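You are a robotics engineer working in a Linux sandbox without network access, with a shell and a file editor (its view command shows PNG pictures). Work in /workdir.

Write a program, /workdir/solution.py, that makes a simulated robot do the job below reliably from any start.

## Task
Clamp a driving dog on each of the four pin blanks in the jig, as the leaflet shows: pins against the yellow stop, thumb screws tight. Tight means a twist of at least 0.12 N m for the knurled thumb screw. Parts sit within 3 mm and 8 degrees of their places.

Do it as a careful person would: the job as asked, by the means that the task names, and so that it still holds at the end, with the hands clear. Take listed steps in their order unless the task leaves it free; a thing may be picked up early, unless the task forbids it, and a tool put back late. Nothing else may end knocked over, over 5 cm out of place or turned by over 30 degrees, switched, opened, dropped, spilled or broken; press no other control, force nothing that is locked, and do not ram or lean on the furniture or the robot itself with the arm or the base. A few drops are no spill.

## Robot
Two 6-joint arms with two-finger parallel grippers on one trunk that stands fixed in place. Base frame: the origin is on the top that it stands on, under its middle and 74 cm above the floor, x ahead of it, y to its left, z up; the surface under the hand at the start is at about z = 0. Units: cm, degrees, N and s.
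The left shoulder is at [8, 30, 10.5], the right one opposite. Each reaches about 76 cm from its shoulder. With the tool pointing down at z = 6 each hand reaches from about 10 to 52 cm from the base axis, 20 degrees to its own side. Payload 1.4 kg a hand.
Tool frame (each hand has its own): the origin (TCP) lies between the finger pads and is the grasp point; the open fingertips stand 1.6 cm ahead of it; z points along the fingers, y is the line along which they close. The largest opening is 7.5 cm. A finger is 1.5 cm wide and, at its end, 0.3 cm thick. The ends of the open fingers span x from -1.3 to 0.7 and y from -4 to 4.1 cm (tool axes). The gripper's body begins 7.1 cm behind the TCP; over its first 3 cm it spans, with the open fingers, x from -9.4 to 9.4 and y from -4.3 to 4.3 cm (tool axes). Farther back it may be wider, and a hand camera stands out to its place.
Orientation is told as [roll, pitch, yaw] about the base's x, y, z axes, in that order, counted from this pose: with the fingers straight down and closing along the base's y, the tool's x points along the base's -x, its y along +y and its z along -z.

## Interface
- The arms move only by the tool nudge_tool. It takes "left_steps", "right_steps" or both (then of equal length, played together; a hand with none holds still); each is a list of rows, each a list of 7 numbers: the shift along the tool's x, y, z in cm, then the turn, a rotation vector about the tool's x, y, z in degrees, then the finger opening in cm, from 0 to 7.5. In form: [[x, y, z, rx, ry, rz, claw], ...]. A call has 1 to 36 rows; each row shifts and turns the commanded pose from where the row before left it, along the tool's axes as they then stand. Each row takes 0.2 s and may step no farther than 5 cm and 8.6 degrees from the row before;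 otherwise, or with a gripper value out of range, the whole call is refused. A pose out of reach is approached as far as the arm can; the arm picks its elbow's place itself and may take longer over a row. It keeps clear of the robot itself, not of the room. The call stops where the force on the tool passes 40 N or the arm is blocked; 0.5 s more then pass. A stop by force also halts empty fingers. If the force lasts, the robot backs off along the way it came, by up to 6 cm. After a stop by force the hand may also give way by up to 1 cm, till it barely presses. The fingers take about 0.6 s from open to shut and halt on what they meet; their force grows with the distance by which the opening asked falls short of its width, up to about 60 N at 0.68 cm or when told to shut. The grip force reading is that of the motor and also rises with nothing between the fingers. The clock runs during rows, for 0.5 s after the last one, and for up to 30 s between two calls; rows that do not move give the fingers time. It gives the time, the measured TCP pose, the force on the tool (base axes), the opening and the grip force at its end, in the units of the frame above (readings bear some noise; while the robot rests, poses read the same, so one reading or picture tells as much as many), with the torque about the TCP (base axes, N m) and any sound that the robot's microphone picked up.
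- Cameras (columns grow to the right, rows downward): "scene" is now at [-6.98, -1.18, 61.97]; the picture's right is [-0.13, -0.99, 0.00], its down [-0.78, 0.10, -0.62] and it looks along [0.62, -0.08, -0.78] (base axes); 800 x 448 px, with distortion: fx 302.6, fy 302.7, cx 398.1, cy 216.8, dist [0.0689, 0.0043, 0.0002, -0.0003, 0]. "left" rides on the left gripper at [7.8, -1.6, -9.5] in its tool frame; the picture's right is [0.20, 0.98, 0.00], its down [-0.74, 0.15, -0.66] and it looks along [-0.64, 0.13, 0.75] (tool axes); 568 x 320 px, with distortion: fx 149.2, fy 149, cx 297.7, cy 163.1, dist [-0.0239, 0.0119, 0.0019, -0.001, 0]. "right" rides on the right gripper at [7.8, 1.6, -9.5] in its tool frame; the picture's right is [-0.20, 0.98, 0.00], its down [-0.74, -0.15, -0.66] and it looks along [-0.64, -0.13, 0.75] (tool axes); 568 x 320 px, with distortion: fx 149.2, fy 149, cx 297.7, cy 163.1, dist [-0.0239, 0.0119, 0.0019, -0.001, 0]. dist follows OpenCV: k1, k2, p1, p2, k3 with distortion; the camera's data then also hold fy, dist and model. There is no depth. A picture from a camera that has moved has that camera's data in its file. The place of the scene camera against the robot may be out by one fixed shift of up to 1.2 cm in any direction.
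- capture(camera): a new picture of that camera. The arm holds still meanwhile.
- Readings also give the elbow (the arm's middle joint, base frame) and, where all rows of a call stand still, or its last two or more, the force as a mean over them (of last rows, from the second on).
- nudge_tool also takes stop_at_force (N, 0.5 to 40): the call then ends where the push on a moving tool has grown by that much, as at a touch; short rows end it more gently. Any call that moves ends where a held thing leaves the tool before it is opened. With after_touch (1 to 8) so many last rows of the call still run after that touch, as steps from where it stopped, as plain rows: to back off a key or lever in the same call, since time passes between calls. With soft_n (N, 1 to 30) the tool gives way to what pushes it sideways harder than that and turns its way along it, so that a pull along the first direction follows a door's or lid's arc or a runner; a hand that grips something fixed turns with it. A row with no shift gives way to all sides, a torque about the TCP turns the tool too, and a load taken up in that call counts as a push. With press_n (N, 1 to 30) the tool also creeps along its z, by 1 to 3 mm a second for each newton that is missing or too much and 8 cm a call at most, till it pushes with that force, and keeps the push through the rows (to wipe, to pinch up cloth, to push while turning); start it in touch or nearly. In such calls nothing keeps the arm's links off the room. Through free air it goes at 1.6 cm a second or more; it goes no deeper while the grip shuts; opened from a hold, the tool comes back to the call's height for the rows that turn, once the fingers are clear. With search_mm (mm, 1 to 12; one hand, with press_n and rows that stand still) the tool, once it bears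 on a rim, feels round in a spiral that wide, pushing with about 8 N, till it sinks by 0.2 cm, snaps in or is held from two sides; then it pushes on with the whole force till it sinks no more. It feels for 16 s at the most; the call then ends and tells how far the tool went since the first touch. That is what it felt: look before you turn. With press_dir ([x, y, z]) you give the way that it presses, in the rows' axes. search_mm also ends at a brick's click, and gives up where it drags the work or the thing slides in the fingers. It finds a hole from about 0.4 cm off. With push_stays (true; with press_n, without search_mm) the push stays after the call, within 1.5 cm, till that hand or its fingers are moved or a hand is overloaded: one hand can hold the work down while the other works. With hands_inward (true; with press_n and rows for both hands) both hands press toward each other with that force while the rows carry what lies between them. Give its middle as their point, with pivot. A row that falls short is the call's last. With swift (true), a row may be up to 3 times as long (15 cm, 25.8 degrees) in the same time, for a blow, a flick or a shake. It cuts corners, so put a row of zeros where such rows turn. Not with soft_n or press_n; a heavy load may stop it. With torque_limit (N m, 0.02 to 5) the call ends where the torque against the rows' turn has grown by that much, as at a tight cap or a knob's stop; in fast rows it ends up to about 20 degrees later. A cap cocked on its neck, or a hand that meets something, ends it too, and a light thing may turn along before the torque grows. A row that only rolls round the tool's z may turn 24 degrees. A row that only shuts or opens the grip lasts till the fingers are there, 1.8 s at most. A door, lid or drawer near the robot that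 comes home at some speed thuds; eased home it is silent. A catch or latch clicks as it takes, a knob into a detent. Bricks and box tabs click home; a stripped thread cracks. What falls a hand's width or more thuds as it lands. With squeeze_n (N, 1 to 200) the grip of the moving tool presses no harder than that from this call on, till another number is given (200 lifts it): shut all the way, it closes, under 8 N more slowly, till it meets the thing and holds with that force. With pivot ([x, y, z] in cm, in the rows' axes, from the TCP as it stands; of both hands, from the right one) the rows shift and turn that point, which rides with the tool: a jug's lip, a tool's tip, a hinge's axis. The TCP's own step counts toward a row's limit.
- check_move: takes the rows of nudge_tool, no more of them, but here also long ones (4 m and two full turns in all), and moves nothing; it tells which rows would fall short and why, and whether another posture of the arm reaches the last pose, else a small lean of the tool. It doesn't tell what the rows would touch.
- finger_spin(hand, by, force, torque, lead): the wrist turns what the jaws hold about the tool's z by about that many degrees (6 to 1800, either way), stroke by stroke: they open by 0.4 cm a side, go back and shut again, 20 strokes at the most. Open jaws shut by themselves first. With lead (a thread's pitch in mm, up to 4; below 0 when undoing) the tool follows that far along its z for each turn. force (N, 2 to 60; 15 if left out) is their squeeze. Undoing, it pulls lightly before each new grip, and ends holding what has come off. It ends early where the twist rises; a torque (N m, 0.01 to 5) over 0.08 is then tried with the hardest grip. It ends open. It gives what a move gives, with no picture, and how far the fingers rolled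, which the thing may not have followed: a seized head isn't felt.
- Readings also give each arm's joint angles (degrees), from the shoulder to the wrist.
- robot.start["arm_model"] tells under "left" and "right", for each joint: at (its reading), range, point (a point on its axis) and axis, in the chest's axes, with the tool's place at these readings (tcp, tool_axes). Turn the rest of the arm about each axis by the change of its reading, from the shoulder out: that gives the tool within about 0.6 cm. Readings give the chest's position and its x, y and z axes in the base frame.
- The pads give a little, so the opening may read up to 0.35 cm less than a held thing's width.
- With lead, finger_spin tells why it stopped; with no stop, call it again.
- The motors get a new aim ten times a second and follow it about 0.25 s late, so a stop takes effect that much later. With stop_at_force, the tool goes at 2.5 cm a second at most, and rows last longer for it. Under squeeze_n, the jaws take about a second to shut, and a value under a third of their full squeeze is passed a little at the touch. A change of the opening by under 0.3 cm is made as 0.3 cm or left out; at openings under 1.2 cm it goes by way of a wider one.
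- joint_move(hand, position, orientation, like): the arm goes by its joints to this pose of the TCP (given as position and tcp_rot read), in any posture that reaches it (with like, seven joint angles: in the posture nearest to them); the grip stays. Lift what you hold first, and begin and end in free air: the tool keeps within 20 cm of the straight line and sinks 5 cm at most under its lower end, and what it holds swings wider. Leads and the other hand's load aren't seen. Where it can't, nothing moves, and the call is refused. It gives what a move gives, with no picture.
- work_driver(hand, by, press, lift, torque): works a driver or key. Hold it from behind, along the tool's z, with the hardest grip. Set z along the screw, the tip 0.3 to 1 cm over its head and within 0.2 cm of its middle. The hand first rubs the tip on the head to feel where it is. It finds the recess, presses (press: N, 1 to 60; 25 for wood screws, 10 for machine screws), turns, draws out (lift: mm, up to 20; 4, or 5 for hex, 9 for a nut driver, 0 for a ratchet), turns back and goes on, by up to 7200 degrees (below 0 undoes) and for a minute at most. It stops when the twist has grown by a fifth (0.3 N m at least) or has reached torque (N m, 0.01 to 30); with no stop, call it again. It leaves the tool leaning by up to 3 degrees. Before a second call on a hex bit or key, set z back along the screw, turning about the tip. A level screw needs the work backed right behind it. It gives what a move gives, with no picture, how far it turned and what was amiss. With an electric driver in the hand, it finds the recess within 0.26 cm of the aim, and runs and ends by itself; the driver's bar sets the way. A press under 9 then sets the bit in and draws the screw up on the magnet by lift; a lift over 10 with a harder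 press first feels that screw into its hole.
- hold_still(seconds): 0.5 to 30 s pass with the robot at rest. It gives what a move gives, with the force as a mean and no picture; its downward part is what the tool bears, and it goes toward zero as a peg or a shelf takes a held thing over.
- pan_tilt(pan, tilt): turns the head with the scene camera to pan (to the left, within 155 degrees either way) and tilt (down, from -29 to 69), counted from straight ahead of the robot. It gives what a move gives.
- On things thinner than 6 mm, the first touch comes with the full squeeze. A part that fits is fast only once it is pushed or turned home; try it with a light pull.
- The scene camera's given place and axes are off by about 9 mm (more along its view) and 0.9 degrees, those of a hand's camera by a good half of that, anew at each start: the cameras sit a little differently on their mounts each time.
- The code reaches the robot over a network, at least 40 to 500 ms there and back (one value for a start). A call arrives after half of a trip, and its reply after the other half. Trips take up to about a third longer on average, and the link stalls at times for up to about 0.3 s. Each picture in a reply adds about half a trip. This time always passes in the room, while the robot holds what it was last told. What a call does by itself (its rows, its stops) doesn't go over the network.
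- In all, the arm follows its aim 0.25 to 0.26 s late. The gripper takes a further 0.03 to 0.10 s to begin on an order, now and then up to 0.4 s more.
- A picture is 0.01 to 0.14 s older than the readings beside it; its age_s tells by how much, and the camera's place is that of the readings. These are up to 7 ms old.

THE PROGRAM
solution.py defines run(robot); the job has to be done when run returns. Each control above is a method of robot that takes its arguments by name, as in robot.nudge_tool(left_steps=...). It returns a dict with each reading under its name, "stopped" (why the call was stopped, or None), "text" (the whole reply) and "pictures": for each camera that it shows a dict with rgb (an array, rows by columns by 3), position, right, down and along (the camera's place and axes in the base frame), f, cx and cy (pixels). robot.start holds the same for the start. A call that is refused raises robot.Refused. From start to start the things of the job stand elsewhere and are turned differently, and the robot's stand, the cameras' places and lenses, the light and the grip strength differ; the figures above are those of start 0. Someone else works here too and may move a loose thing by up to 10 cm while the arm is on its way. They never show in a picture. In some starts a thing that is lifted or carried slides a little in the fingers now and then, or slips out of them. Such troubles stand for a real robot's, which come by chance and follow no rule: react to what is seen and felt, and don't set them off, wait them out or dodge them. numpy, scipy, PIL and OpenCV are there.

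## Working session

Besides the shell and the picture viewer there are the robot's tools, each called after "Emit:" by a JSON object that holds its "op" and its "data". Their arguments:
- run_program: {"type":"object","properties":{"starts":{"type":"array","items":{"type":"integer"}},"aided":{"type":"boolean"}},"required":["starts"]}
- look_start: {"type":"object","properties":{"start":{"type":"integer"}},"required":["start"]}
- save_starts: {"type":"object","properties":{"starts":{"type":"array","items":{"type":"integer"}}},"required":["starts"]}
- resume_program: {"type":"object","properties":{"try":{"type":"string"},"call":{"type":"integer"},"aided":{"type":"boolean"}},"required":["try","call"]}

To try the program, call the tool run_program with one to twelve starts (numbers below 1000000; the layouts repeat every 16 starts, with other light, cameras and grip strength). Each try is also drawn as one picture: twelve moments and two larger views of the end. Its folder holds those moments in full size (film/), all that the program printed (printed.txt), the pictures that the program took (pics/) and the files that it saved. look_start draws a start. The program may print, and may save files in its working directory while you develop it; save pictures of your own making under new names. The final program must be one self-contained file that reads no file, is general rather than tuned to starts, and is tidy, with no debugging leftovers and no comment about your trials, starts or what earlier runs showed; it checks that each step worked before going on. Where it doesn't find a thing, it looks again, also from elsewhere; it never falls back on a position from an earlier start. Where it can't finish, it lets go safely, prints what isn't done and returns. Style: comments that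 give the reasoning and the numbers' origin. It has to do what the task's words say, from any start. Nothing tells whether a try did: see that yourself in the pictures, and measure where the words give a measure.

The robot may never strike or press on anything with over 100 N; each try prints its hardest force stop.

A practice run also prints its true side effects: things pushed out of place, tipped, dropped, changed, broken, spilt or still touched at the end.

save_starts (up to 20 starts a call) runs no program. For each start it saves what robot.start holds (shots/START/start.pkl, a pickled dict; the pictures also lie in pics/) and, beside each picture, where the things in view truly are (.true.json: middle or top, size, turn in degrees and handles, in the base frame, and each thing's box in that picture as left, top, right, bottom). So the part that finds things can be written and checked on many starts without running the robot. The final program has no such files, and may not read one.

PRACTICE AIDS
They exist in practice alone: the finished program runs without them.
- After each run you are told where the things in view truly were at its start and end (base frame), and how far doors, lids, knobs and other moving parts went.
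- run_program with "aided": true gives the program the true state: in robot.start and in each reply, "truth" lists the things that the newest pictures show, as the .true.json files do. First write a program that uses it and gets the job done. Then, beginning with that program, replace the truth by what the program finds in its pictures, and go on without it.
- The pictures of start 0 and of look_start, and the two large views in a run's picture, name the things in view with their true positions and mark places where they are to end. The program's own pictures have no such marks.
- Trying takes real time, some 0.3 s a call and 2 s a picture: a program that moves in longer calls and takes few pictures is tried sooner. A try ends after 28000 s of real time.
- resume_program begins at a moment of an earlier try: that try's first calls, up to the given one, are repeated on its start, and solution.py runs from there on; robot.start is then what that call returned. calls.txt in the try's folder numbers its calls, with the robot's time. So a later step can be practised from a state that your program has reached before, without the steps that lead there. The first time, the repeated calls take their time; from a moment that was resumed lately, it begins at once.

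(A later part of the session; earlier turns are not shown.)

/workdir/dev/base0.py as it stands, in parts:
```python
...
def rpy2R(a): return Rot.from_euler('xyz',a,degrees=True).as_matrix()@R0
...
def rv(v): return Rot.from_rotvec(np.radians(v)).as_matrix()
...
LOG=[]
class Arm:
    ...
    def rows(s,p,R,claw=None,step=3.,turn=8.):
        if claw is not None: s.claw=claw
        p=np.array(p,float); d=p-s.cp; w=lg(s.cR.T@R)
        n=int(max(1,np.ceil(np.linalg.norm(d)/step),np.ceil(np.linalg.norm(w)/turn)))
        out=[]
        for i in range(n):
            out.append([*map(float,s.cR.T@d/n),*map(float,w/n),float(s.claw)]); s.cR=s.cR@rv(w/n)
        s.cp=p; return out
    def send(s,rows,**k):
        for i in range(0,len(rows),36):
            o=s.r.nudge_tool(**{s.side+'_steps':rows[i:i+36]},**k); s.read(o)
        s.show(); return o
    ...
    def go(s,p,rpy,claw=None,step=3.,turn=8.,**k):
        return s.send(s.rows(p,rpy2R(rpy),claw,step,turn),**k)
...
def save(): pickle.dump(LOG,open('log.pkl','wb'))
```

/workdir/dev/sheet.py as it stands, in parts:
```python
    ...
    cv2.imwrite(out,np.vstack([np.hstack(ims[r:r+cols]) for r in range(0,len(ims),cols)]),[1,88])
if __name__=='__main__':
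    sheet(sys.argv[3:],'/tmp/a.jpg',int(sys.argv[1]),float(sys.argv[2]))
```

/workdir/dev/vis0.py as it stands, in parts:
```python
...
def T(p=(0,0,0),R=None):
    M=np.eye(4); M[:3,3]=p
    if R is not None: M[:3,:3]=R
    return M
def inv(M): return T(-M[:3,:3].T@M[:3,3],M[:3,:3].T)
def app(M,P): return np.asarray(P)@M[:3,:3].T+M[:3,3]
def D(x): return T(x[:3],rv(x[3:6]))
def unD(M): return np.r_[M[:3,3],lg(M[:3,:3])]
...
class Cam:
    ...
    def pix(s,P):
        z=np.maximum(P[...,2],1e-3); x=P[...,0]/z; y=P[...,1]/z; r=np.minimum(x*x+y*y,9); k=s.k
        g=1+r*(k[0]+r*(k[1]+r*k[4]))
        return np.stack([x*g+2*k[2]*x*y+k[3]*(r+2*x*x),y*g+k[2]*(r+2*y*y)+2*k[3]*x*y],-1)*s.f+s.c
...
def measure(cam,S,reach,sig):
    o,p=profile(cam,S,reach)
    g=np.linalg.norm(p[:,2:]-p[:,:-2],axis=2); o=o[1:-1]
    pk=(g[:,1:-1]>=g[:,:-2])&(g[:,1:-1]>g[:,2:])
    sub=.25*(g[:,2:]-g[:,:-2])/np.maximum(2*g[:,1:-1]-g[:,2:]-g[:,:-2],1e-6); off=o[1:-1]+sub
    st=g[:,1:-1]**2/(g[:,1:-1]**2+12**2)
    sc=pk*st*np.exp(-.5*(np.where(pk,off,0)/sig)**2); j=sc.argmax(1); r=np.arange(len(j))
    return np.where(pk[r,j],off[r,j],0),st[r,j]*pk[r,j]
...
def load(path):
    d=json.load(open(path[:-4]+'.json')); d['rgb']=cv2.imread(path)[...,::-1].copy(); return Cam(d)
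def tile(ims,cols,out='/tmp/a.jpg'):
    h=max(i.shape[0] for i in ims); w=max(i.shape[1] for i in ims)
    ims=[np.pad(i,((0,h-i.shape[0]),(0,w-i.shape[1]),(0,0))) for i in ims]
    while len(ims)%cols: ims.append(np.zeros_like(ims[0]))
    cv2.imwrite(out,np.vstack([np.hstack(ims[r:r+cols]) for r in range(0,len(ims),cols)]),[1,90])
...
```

View /tmp/a.jpg

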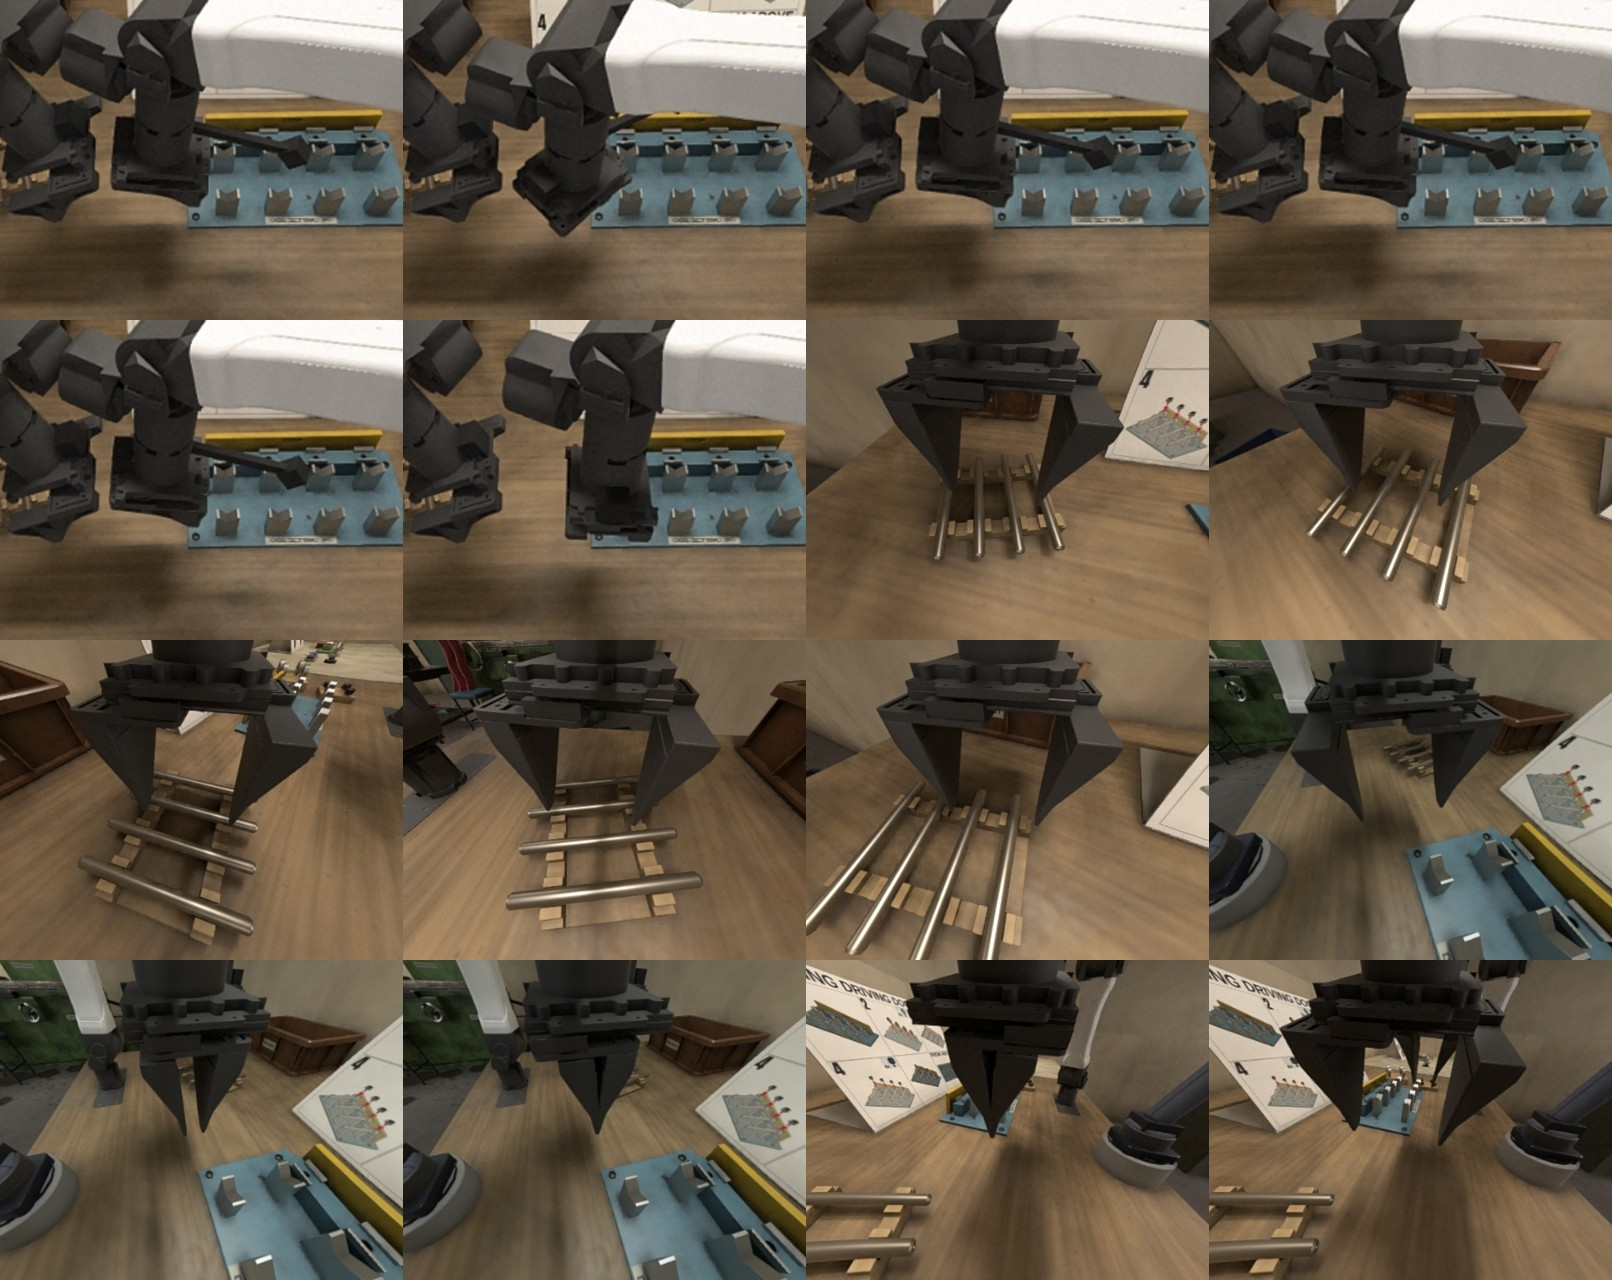

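```bash
cd /workdir/dev; cat > e3.py <<'EOF'
def run(robot):
    a=Arm(robot,'right'); a.show=lambda:None
    a.go([26,-30,13],[0,0,0])
    a.go([22,-10,16],[0,-25,60])
    a.go([18,3,36],[0,-80,75],7.5)
    robot.pan_tilt(pan=-10,tilt=45)
    base=rpy2R([0,-80,75])
    for r,w in ((0,7.5),(45,7.5),(100,7.5),(100,2),(-45,7.5),(-80,7.5),(-110,7.5),(-45,2)):
        a.send(a.rows([18,3,36],base@rv([0,0,r]),w)+[[0,0,0,0,0,0,w]]*5)
        LOG.append((('scene',{k:v for k,v in a.o.items() if k not in('pictures','truth')}),'scene',robot.capture(camera='scene')))
    save()
EOF
cat base0.py e3.py > ../solution.py
```

```text
(no output)
```

Emit:
{"op": "run_program", "data": {"starts": [8]}}

```text
start 8: the program ran to its end; ended at 33 s after 20 calls; force stops 0; side effects: none; picture: runs/006_start8/film.png
truly, at the start (base frame, cm): tailed driving dog middle [34.5, -42.9, 3.7], turned -77.0 degrees; plain pin blank middle [29.1, 32.0, 2.6], turned -117.0 degrees; tailed driving dog middle [35.9, -49.2, 3.7], turned -77.0 degrees; plain pin blank middle [27.2, 28.2, 2.6], turned -117.0 degrees; tailed driving dog middle [40.7, -41.5, 3.7], turned -77.0 degrees; plain pin blank middle [25.3, 24.5, 2.6], turned -117.0 degrees; tailed driving dog middle [42.1, -47.7, 3.7], turned -77.0 degrees; plain pin blank middle [23.3, 20.8, 2.6], turned -117.0 degrees; knurled thumb screw middle [15.2, -37.0, 1.8], turned -92.0 degrees; knurled thumb screw middle [15.0, -42.2, 1.8], turned -92.0 degrees; knurled thumb screw middle [20.4, -37.3, 1.8], turned -92.0 degrees; knurled thumb screw middle [20.2, -42.4, 1.8], turned -92.0 degrees; pin rest middle [26.2, 26.4, 1.4], turned -117.0 degrees; screw block middle [17.7, -39.7, 0.9], turned -92.0 degrees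; dog block middle [38.3, -45.3, 1.4], turned -77.0 degrees; brown crate middle [67.0, 35.5, 5.2], turned -87.0 degrees
truly, at the end (base frame, cm): plain pin blank middle [29.1, 32.0, 2.6], turned -117.0 degrees; plain pin blank middle [27.2, 28.2, 2.6], turned -117.0 degrees; plain pin blank middle [25.3, 24.5, 2.6], turned -117.0 degrees; plain pin blank middle [23.3, 20.8, 2.6], turned -117.0 degrees; knurled thumb screw middle [15.2, -37.0, 1.8], turned -92.0 degrees; knurled thumb screw middle [15.0, -42.2, 1.8], turned -92.0 degrees; knurled thumb screw middle [20.4, -37.3, 1.8], turned -92.0 degrees; knurled thumb screw middle [20.2, -42.4, 1.8], turned -92.0 degrees; pin rest middle [26.2, 26.4, 1.4], turned -117.0 degrees; brown crate middle [67.0, 35.5, 5.2], turned -87.0 degrees; leaflet middle [54.7, -13.0, 13.3], turned -97.0 degrees
```

```bash
cd /workdir/dev; cat > /tmp/m.py <<'EOF'
import sys; sys.path.insert(0,'/workdir/dev')
from kin0 import *
G=pickle.load(open('/workdir/runs/006_start8/log.pkl','rb'))
ims=[]
for (t,r),s,o in G:
    c=Cam(o['pictures'][s]); M=inv(c.given)@T(r['right_position'],rpy2R(r['right_tcp_rot']))
    im=(255*(c.img[...,::-1]/255)**.6).astype(np.uint8); u=c.pix(app(M,[-2,0,-9])).astype(int); x,y=max(0,u[0]-135),max(0,u[1]-125)
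    im=cv2.resize(im[y:y+250,x:x+270],None,fx=2,fy=2,interpolation=cv2.INTER_CUBIC)
    for k,col in enumerate(((0,0,255),(0,255,0),(255,0,0))):
        p=((c.pix(app(M,[[0,0,0],np.eye(3)[k]*(3 if k<2 else -7.1)]))-[x,y])*2).astype(int); cv2.line(im,tuple(p[0]),tuple(p[1]),col,1)
    ims.append(im)
tile([ims[i] for i in (0,1,2,4,5,7)],3)
EOF
python3 /tmp/m.py
```

```text
(no output)
```

View /tmp/a.jpg

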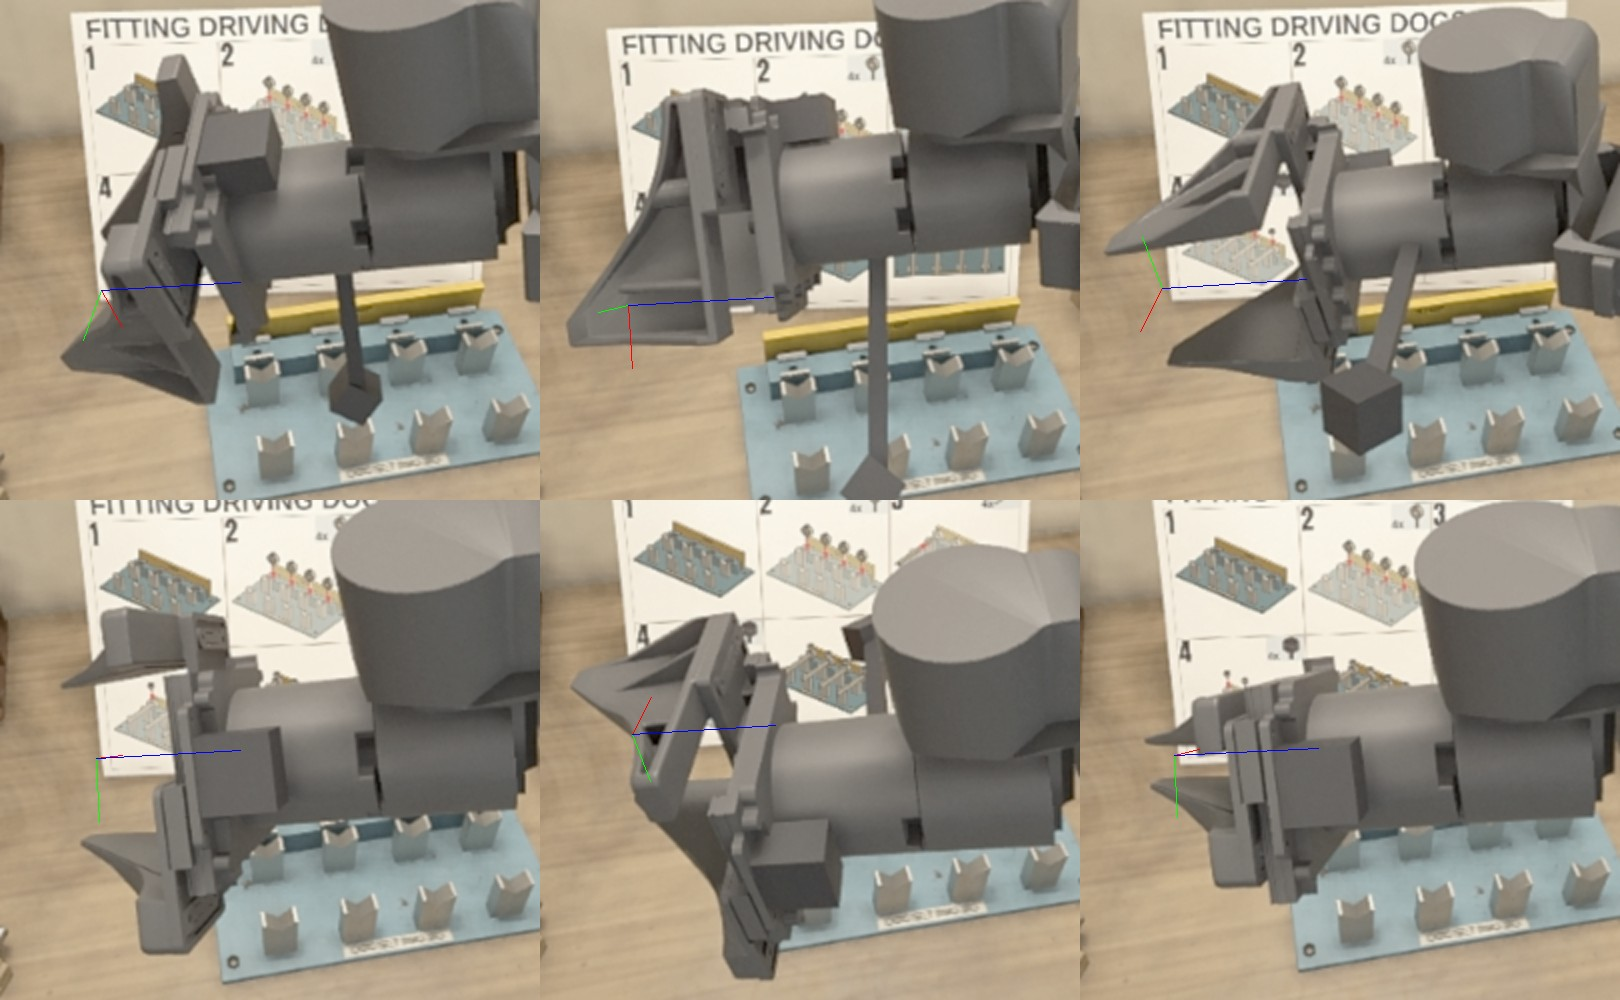

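```bash
cd /workdir/dev; cat > /tmp/m.py <<'EOF'
import sys; sys.path.insert(0,'/workdir/dev')
from kin0 import *
G=pickle.load(open('/workdir/runs/005_start4/log.pkl','rb'))
ims=[]
for k in (0,3,6,8):
    (t,r),s,o=G[k]; c=Cam(o['pictures'][s]); print(s,r[s+'_width'])
    im=(255*(c.img[...,::-1]/255)**.55).astype(np.uint8)[120:270,185:410]
    im=cv2.resize(im,None,fx=4,fy=4,interpolation=cv2.INTER_CUBIC)
    ims.append(im)
tile(ims,2)
EOF
python3 /tmp/m.py
```

```text
right 7.49
right 3.0
left 7.49
left 1.99
```

View /tmp/a.jpg

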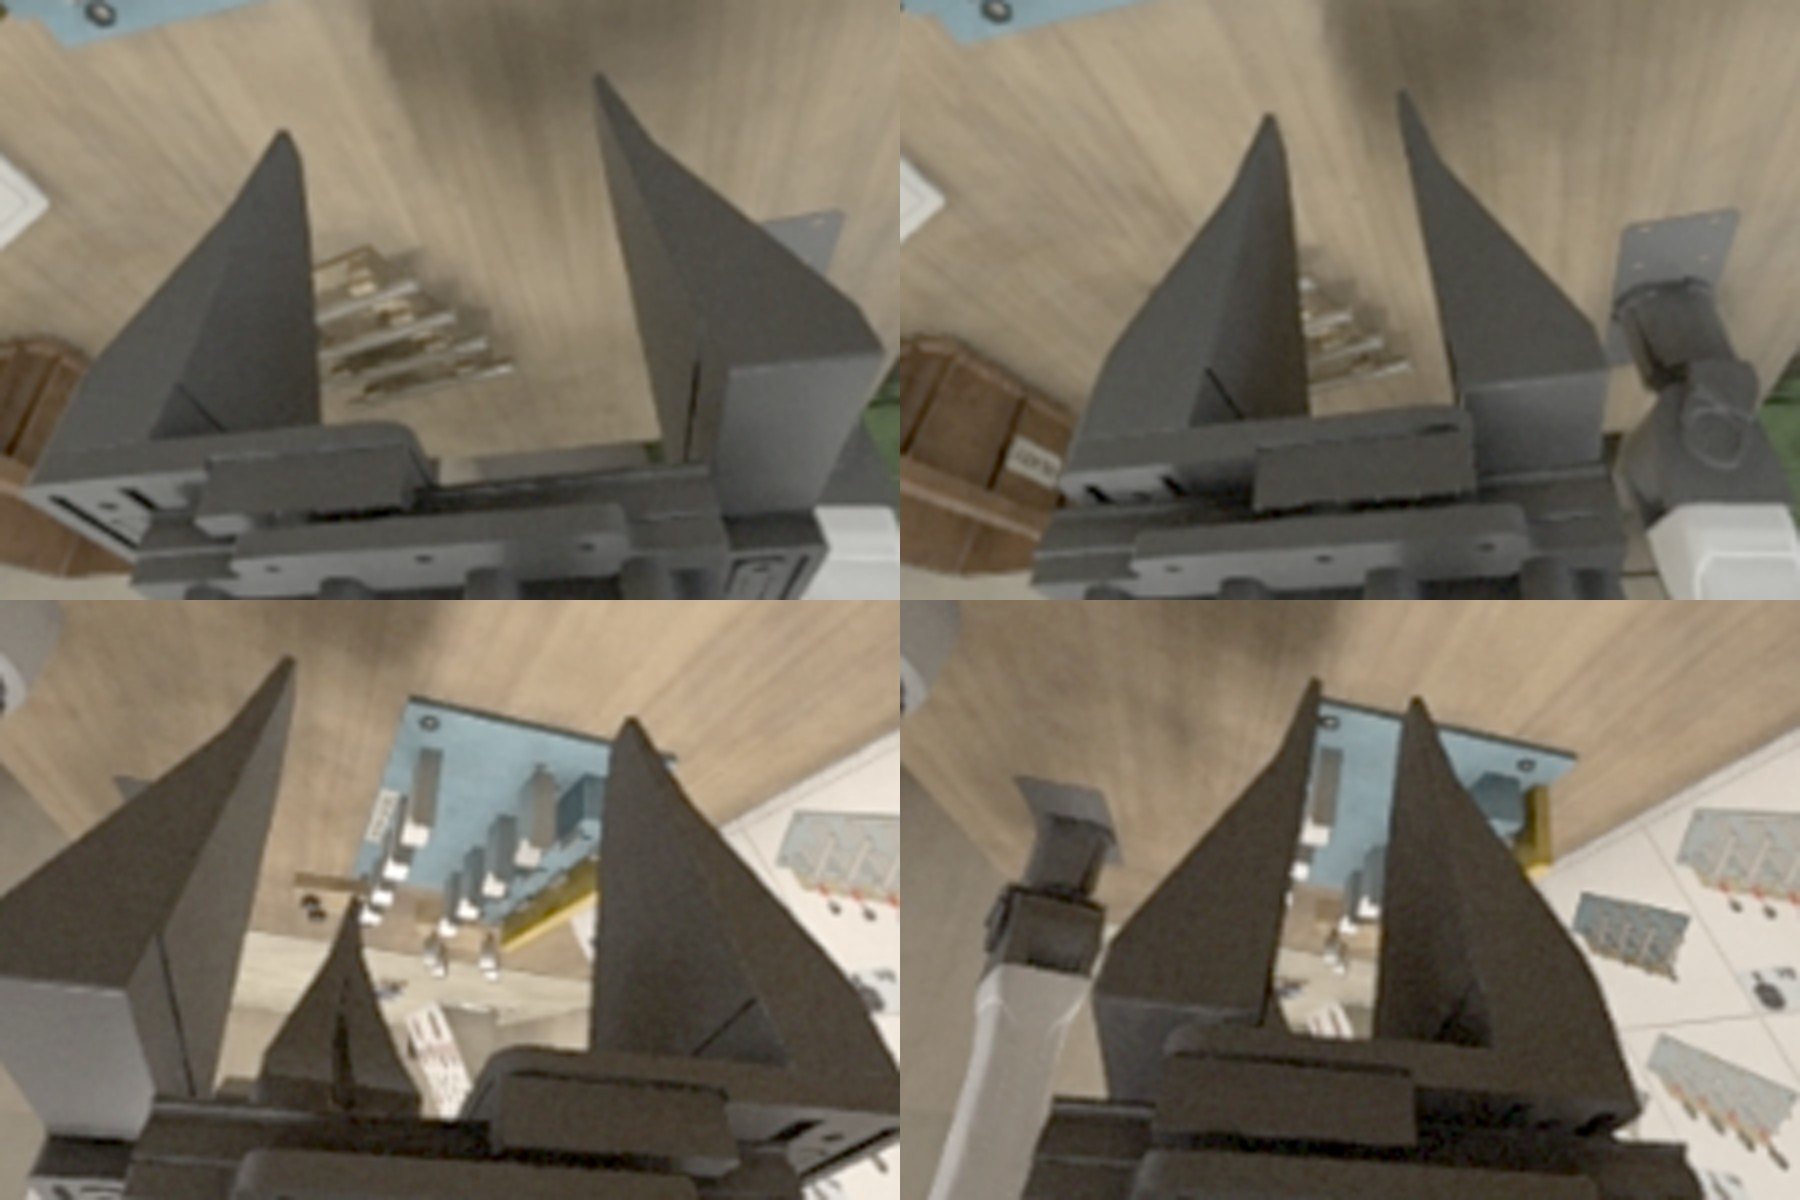

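```bash
cd /workdir/dev; cat > fing.py <<'EOF'
from kin0 import *
from scipy.optimize import least_squares
np.set_printoptions(precision=2,suppress=True,linewidth=200)
P0=np.array([[.7,0,1.6],[.7,.25,1.6],[.7,.7,-.2],[.7,2.5,-3.4],[-.5,0,1.6],[-6.,0,-2.]])
SEG=[(0,1,2,0,1),(1,2,8,0,1),(2,3,16,0,.85),(4,0,2,0,1),(5,4,16,.15,1)]
def pts(P,w):
    A=[];U=[]
    for s in (1,-1):
        for a,b,n,t0,t1 in SEG:
            if a>=4 and w<4.4: n=0
            t=t0+(t1-t0)*(np.arange(n)+.5)/max(n,1); X=P[a]+t[:,None]*(P[b]-P[a]); X[:,1]=s*(X[:,1]+w/2); A.append(X)
            U.append(np.c_[np.tile((P[b]-P[a])*[1,s,1]/np.linalg.norm(P[b]-P[a]),(n,1)),np.full(n,s)])
    return np.vstack(A),np.vstack(U)
def samp(c,M,P,w):
    X,U=pts(P,w); uv=c.pix(app(M,X)); tg=c.pix(app(M,X+U[:,:3]*.01))-uv; tg/=np.linalg.norm(tg,axis=1)[:,None]
    return dict(P=X,uv=uv,tg=tg,n=np.c_[tg[:,1],-tg[:,0]]*U[:,3:])
def init(c,M,P,w):
    S=samp(c,M,P,w); g=np.log(cv2.GaussianBlur(c.img[...,0],(0,0),1.5)+10)
    d=np.mgrid[-1.5:1.51:.12,-1.5:1.51:.12,-1.5:1.51:.12].reshape(3,-1).T
    uv=c.pix(app(M,S['P'][None]+d[:,None])).astype(np.float32)
    f=lambda k: cv2.remap(g,(uv+k*S['n']).astype(np.float32),None,cv2.INTER_LINEAR)
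    sc=np.tanh((f(2)-f(-2))*3).mean(1); return M@T(d[sc.argmax()]),sc.max()
if __name__=='__main__':
    V=[];NOM={}
    for i in range(16):
        st=pickle.load(open(f'/workdir/shots/{i}/start.pkl','rb'))
        for s in ('left','right'):
            c=Cam(st['pictures'][s]); NOM.setdefault(s,[]).append(inv(c.given)@T(st[s+'_position'],rpy2R(st[s+'_tcp_rot']))); V.append((c,st[s+'_width'],(i,s)))
    for s in NOM: print(s,np.array([unD(inv(m)) for m in NOM[s]]).mean(0),np.array([unD(inv(m)) for m in NOM[s]]).std(0)); NOM[s]=NOM[s][0]@D(np.mean([unD(inv(NOM[s][0])@m) for m in NOM[s]],0))
    for (t,r),s,o in pickle.load(open('/workdir/runs/005_start4/log.pkl','rb')):
        if t in('w','pins') and r[s+'_width']>1: V.append((Cam(o['pictures'][s]),r[s+'_width'],(4,s)))
    keys=sorted(set(v[2] for v in V)); X=np.zeros((len(keys),6)); P=P0.copy()
    for rep in range(2):
        X[:]=0
        for c,w,k in V[:32]:
            M,sc=init(c,NOM[k[1]],P,w); X[keys.index(k)]=unD(inv(NOM[k[1]])@M)
        for reach in (4,3,3,2,2,1.5):
            obs=[]
            for c,w,k in V:
                S=samp(c,NOM[k[1]]@D(X[keys.index(k)]),P,w); off,wt=measure(c,S,np.ceil(reach),reach*.7); obs.append((S['uv']+off[:,None]*S['n'],S['n'],np.sqrt(wt)))
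            def mk(x):
                Q=x[:18].reshape(6,3).copy(); Q[[0,4,5],1]=x[1]; return Q
            def res(x):
                Q=mk(x); Y=x[18:].reshape(-1,6); r=[]
                for (c,w,k),(uv,n,wt) in zip(V,obs): r.append(((c.pix(app(NOM[k[1]]@D(Y[keys.index(k)]),pts(Q,w)[0]))-uv)*n).sum(1)*wt/.4)
                return np.r_[np.concatenate(r),(Y/[.5,.5,.5,.5,.5,.5]).ravel()*.5,(x[:18]-P0.ravel())*.3,(Q[0,[0,2]]-Q[1,[0,2]])*20,(Q[4,2]-Q[0,2])*5]
            s=least_squares(res,np.r_[P.ravel(),X.ravel()],loss='soft_l1',max_nfev=4); P=mk(s.x); X=s.x[18:].reshape(-1,6)
        print(P,np.median(abs(s.fun))*.4)
    print(X.mean(0),X.std(0)); print([(k,X[i]) for i,k in enumerate(keys) if k[0] in(4,8)])
    pickle.dump((P,NOM,dict(zip(keys,X))),open('fing.pkl','wb'))
    ims=[]
    for c,w,k in V[:8]+V[34:36]+V[-6:-4]:
        im=cv2.resize(c.rgb[120:250,190:400,::-1].copy(),None,fx=2,fy=2,interpolation=cv2.INTER_CUBIC)
        for u in samp(c,NOM[k[1]]@D(X[keys.index(k)]),P,w)['uv']: cv2.circle(im,tuple((((u-[190,120]+.5)*2-.5)*16).astype(int)),14,(0,0,255),-1,16,4)
        ims.append(im)
    tile(ims,4)
EOF
export OPENBLAS_NUM_THREADS=1; time python3 fing.py
```

```text
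left [  7.79  -1.61  -9.55 -34.32 -27.97  74.71] [0.02 0.01 0.02 0.05 0.07 0.05]
right [  7.78   1.61  -9.48 -29.49 -36.25  96.81] [0.04 0.04 0.02 0.06 0.08 0.06]
[[ 0.7   0.    1.6 ]
 [ 0.7   0.25  1.6 ]
 [ 0.7   0.7  -0.2 ]
 [ 0.7   2.5  -3.4 ]
 [-0.5   0.    1.6 ]
 [-6.    0.   -2.  ]] 0.566050887689238
[[ 0.7   0.    1.6 ]
 [ 0.7   0.25  1.6 ]
 [ 0.7   0.7  -0.2 ]
 [ 0.7   2.5  -3.4 ]
 [-0.5   0.    1.6 ]
 [-6.    0.   -2.  ]] 0.566050887689238
[-0.21  0.01 -1.22  0.    0.    0.  ] [0.37 0.33 0.32 0.   0.   0.  ]
[((4, 'left'), array([ 0.18,  0.18, -1.5 ,  0.  ,  0.  ,  0.  ])), ((4, 'right'), array([-0.66, -0.42, -0.66,  0.  ,  0.  ,  0.  ])), ((8, 'left'), array([-0.06, -0.66, -1.5 ,  0.  ,  0.  ,  0.  ])), ((8, 'right'), array([ 0.18,  0.18, -1.5 ,  0.  ,  0.  ,  0.  ]))]
real	2m15.578s
user	1m36.822s
sys	0m39.414s
```

View /tmp/a.jpg

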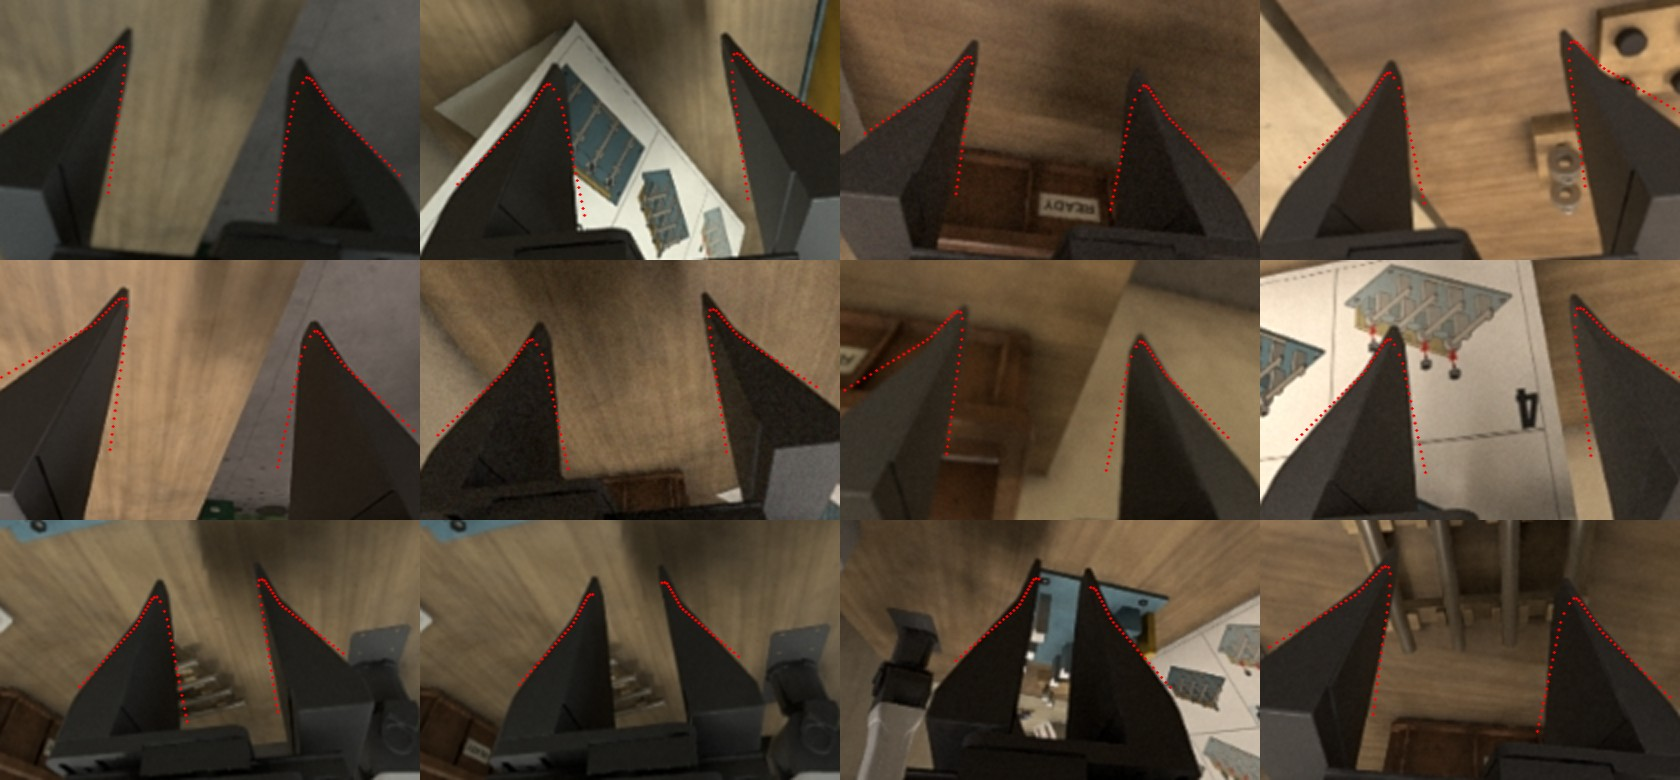

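```bash
cd /workdir/dev; cat > /tmp/m.py <<'EOF'
import sys; sys.path.insert(0,'/workdir/dev')
from fing import *
_,NOM,_=pickle.load(open('fing.pkl','rb'))
V=[]
for i in range(16):
    st=pickle.load(open(f'/workdir/shots/{i}/start.pkl','rb'))
    for s in ('left','right'): V.append((Cam(st['pictures'][s]),st[s+'_width'],(i,s)))
for (t,r),s,o in pickle.load(open('/workdir/runs/005_start4/log.pkl','rb')):
    if t in('w','pins') and r[s+'_width']>1: V.append((Cam(o['pictures'][s]),r[s+'_width'],(4,s)))
c=V[32][0]; px=lambda u,v: np.array([185+(u+.5)/4-.5,120+(v+.5)/4-.5])
marks=[(0,1,597,75),(0,-1,287,130),(1,1,604,73),(1,-1,279,129),(2,1,648,143),(2,-1,222,222),(3,1,860,308),(3,-1,92,355),(4,-1,300,160),(4,1,600,105),(5,1,662,435),(5,-1,318,420)]
def res(x):
    P=x[:18].reshape(6,3); M=NOM['right']@T(x[18:21]); r=[]
    for i,s,u,v in marks: r+=list(c.pix(app(M,P[i]*[1,s,1]+[0,s*3.745,0]))-px(u,v))
    return np.r_[r,(x[:18]-P0.ravel())*.1,(P[0]-P0[0])*10,P[[4,5],1]*10,(P[1,[0,2]]-P0[1,[0,2]])*10,(P[2:4,0]-.7)*3]
s=least_squares(res,np.r_[P0.ravel(),0,0,0]); P=s.x[:18].reshape(6,3); print(P,s.x[18:],s.fun[:24]); P1=P.copy()
keys=sorted(set(v[2] for v in V)); X=np.zeros((len(keys),6))
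def mk(x):
    Q=x.reshape(6,3).copy(); Q[[0,4,5],1]=x[1]; return Q
for rep in range(2):
    for c,w,k in V[:32]:
        M,sc=init(c,NOM[k[1]],P,w); X[keys.index(k)]=unD(inv(NOM[k[1]])@M)
    for reach in (3,3,2,2,1.5,1.5,1.5):
        n=18+X.size; H=np.zeros((n,n)); b=np.zeros(n); R=[]
        for c,w,k in V:
            j=keys.index(k); f=lambda x: c.pix(app(NOM[k[1]]@D(x[18:]),pts(mk(x[:18]),w)[0])); x=np.r_[P.ravel(),X[j]]
            S=samp(c,NOM[k[1]]@D(X[j]),P,w); off,wt=measure(c,S,np.ceil(reach),reach*.7); wt=wt/(1+(off/reach*2)**2)**2/.4**2*.3
            J=np.array([((f(x+e)-S['uv'])*S['n']).sum(1)*1e3 for e in np.eye(24)*1e-3]).T; ix=np.r_[:18,18+6*j:24+6*j]
            H[np.ix_(ix,ix)]+=(J.T*wt)@J; b[ix]+=(J.T*wt)@off; R.append(off)
        pw=np.r_[np.full(18,.3),np.full(X.size,4.)]; x=np.r_[P.ravel(),X.ravel()]; H+=np.diag(pw); b-=pw*(x-np.r_[P1.ravel(),X.ravel()*0])
        for i,j in ((0,3),(2,5),(2,14)):
            e=np.zeros(n); e[i]=1; e[j]=-1; H+=np.outer(e,e)*100; b-=e*100*(e@x)
        x+=np.linalg.solve(H,b); P=mk(x[:18]); X=x[18:].reshape(-1,6)
    print(P,np.median(abs(np.concatenate(R))))
print(X.mean(0),X.std(0)); print([(k,X[i]) for i,k in enumerate(keys) if k[0] in(4,8)])
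pickle.dump((P,NOM,dict(zip(keys,X))),open('fing.pkl','wb'))
ims=[]
for c,w,k in V[:6]+V[34:36]:
    im=cv2.resize(c.rgb[120:250,190:400,::-1].copy(),None,fx=2,fy=2,interpolation=cv2.INTER_CUBIC)
    for u in samp(c,NOM[k[1]]@D(X[keys.index(k)]),P,w)['uv']: cv2.circle(im,tuple((((u-[190,120]+.5)*2-.5)*16).astype(int)),14,(0,0,255),-1,16,4)
    ims.append(im)
tile(ims,4)
EOF
export OPENBLAS_NUM_THREADS=1; time python3 /tmp/m.py
```

```text
[[ 0.69 -0.03  1.6 ]
 [ 0.72  0.12  1.6 ]
 [ 1.24  0.29 -1.81]
 [-0.01  2.74 -4.28]
 [-0.2  -0.01  1.59]
 [-4.36  0.02 -3.78]] [-0.54 -0.32  0.47] [ 0.36  0.11  0.02 -0.24  0.34  0.03  0.39  0.03  0.85  1.57  0.48 -1.67 -1.41 -5.06 -0.41  5.98 -0.05 -0.7   0.27  0.62 -0.88 -5.76  0.49  6.28]
[[ 0.29  0.07  1.8 ]
 [ 0.4   0.29  1.72]
 [ 0.46  0.76 -1.1 ]
 [ 0.51  2.13 -4.52]
 [-0.92  0.07  1.82]
 [-4.77  0.07 -3.47]] 0.08344531804323196
[[ 0.29  0.08  1.81]
 [ 0.4   0.29  1.72]
 [ 0.46  0.76 -1.11]
 [ 0.51  2.13 -4.52]
 [-0.93  0.08  1.82]
 [-4.77  0.08 -3.47]] 0.08526464179158211
[-0.01 -0.    0.    0.1   0.   -0.03] [0.41 0.34 0.55 0.28 0.16 0.14]
[((4, 'left'), array([ 0.3 ,  0.2 ,  0.14, -0.02,  0.37, -0.02])), ((4, 'right'), array([-0.54, -0.48,  0.9 ,  0.38, -0.28,  0.05])), ((8, 'left'), array([ 0.08, -0.64, -0.17, -0.01, -0.17,  0.07])), ((8, 'right'), array([ 0.51,  0.11, -0.51,  0.38, -0.05, -0.07]))]
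real	1m5.290s
user	0m32.574s
sys	0m33.152s
```

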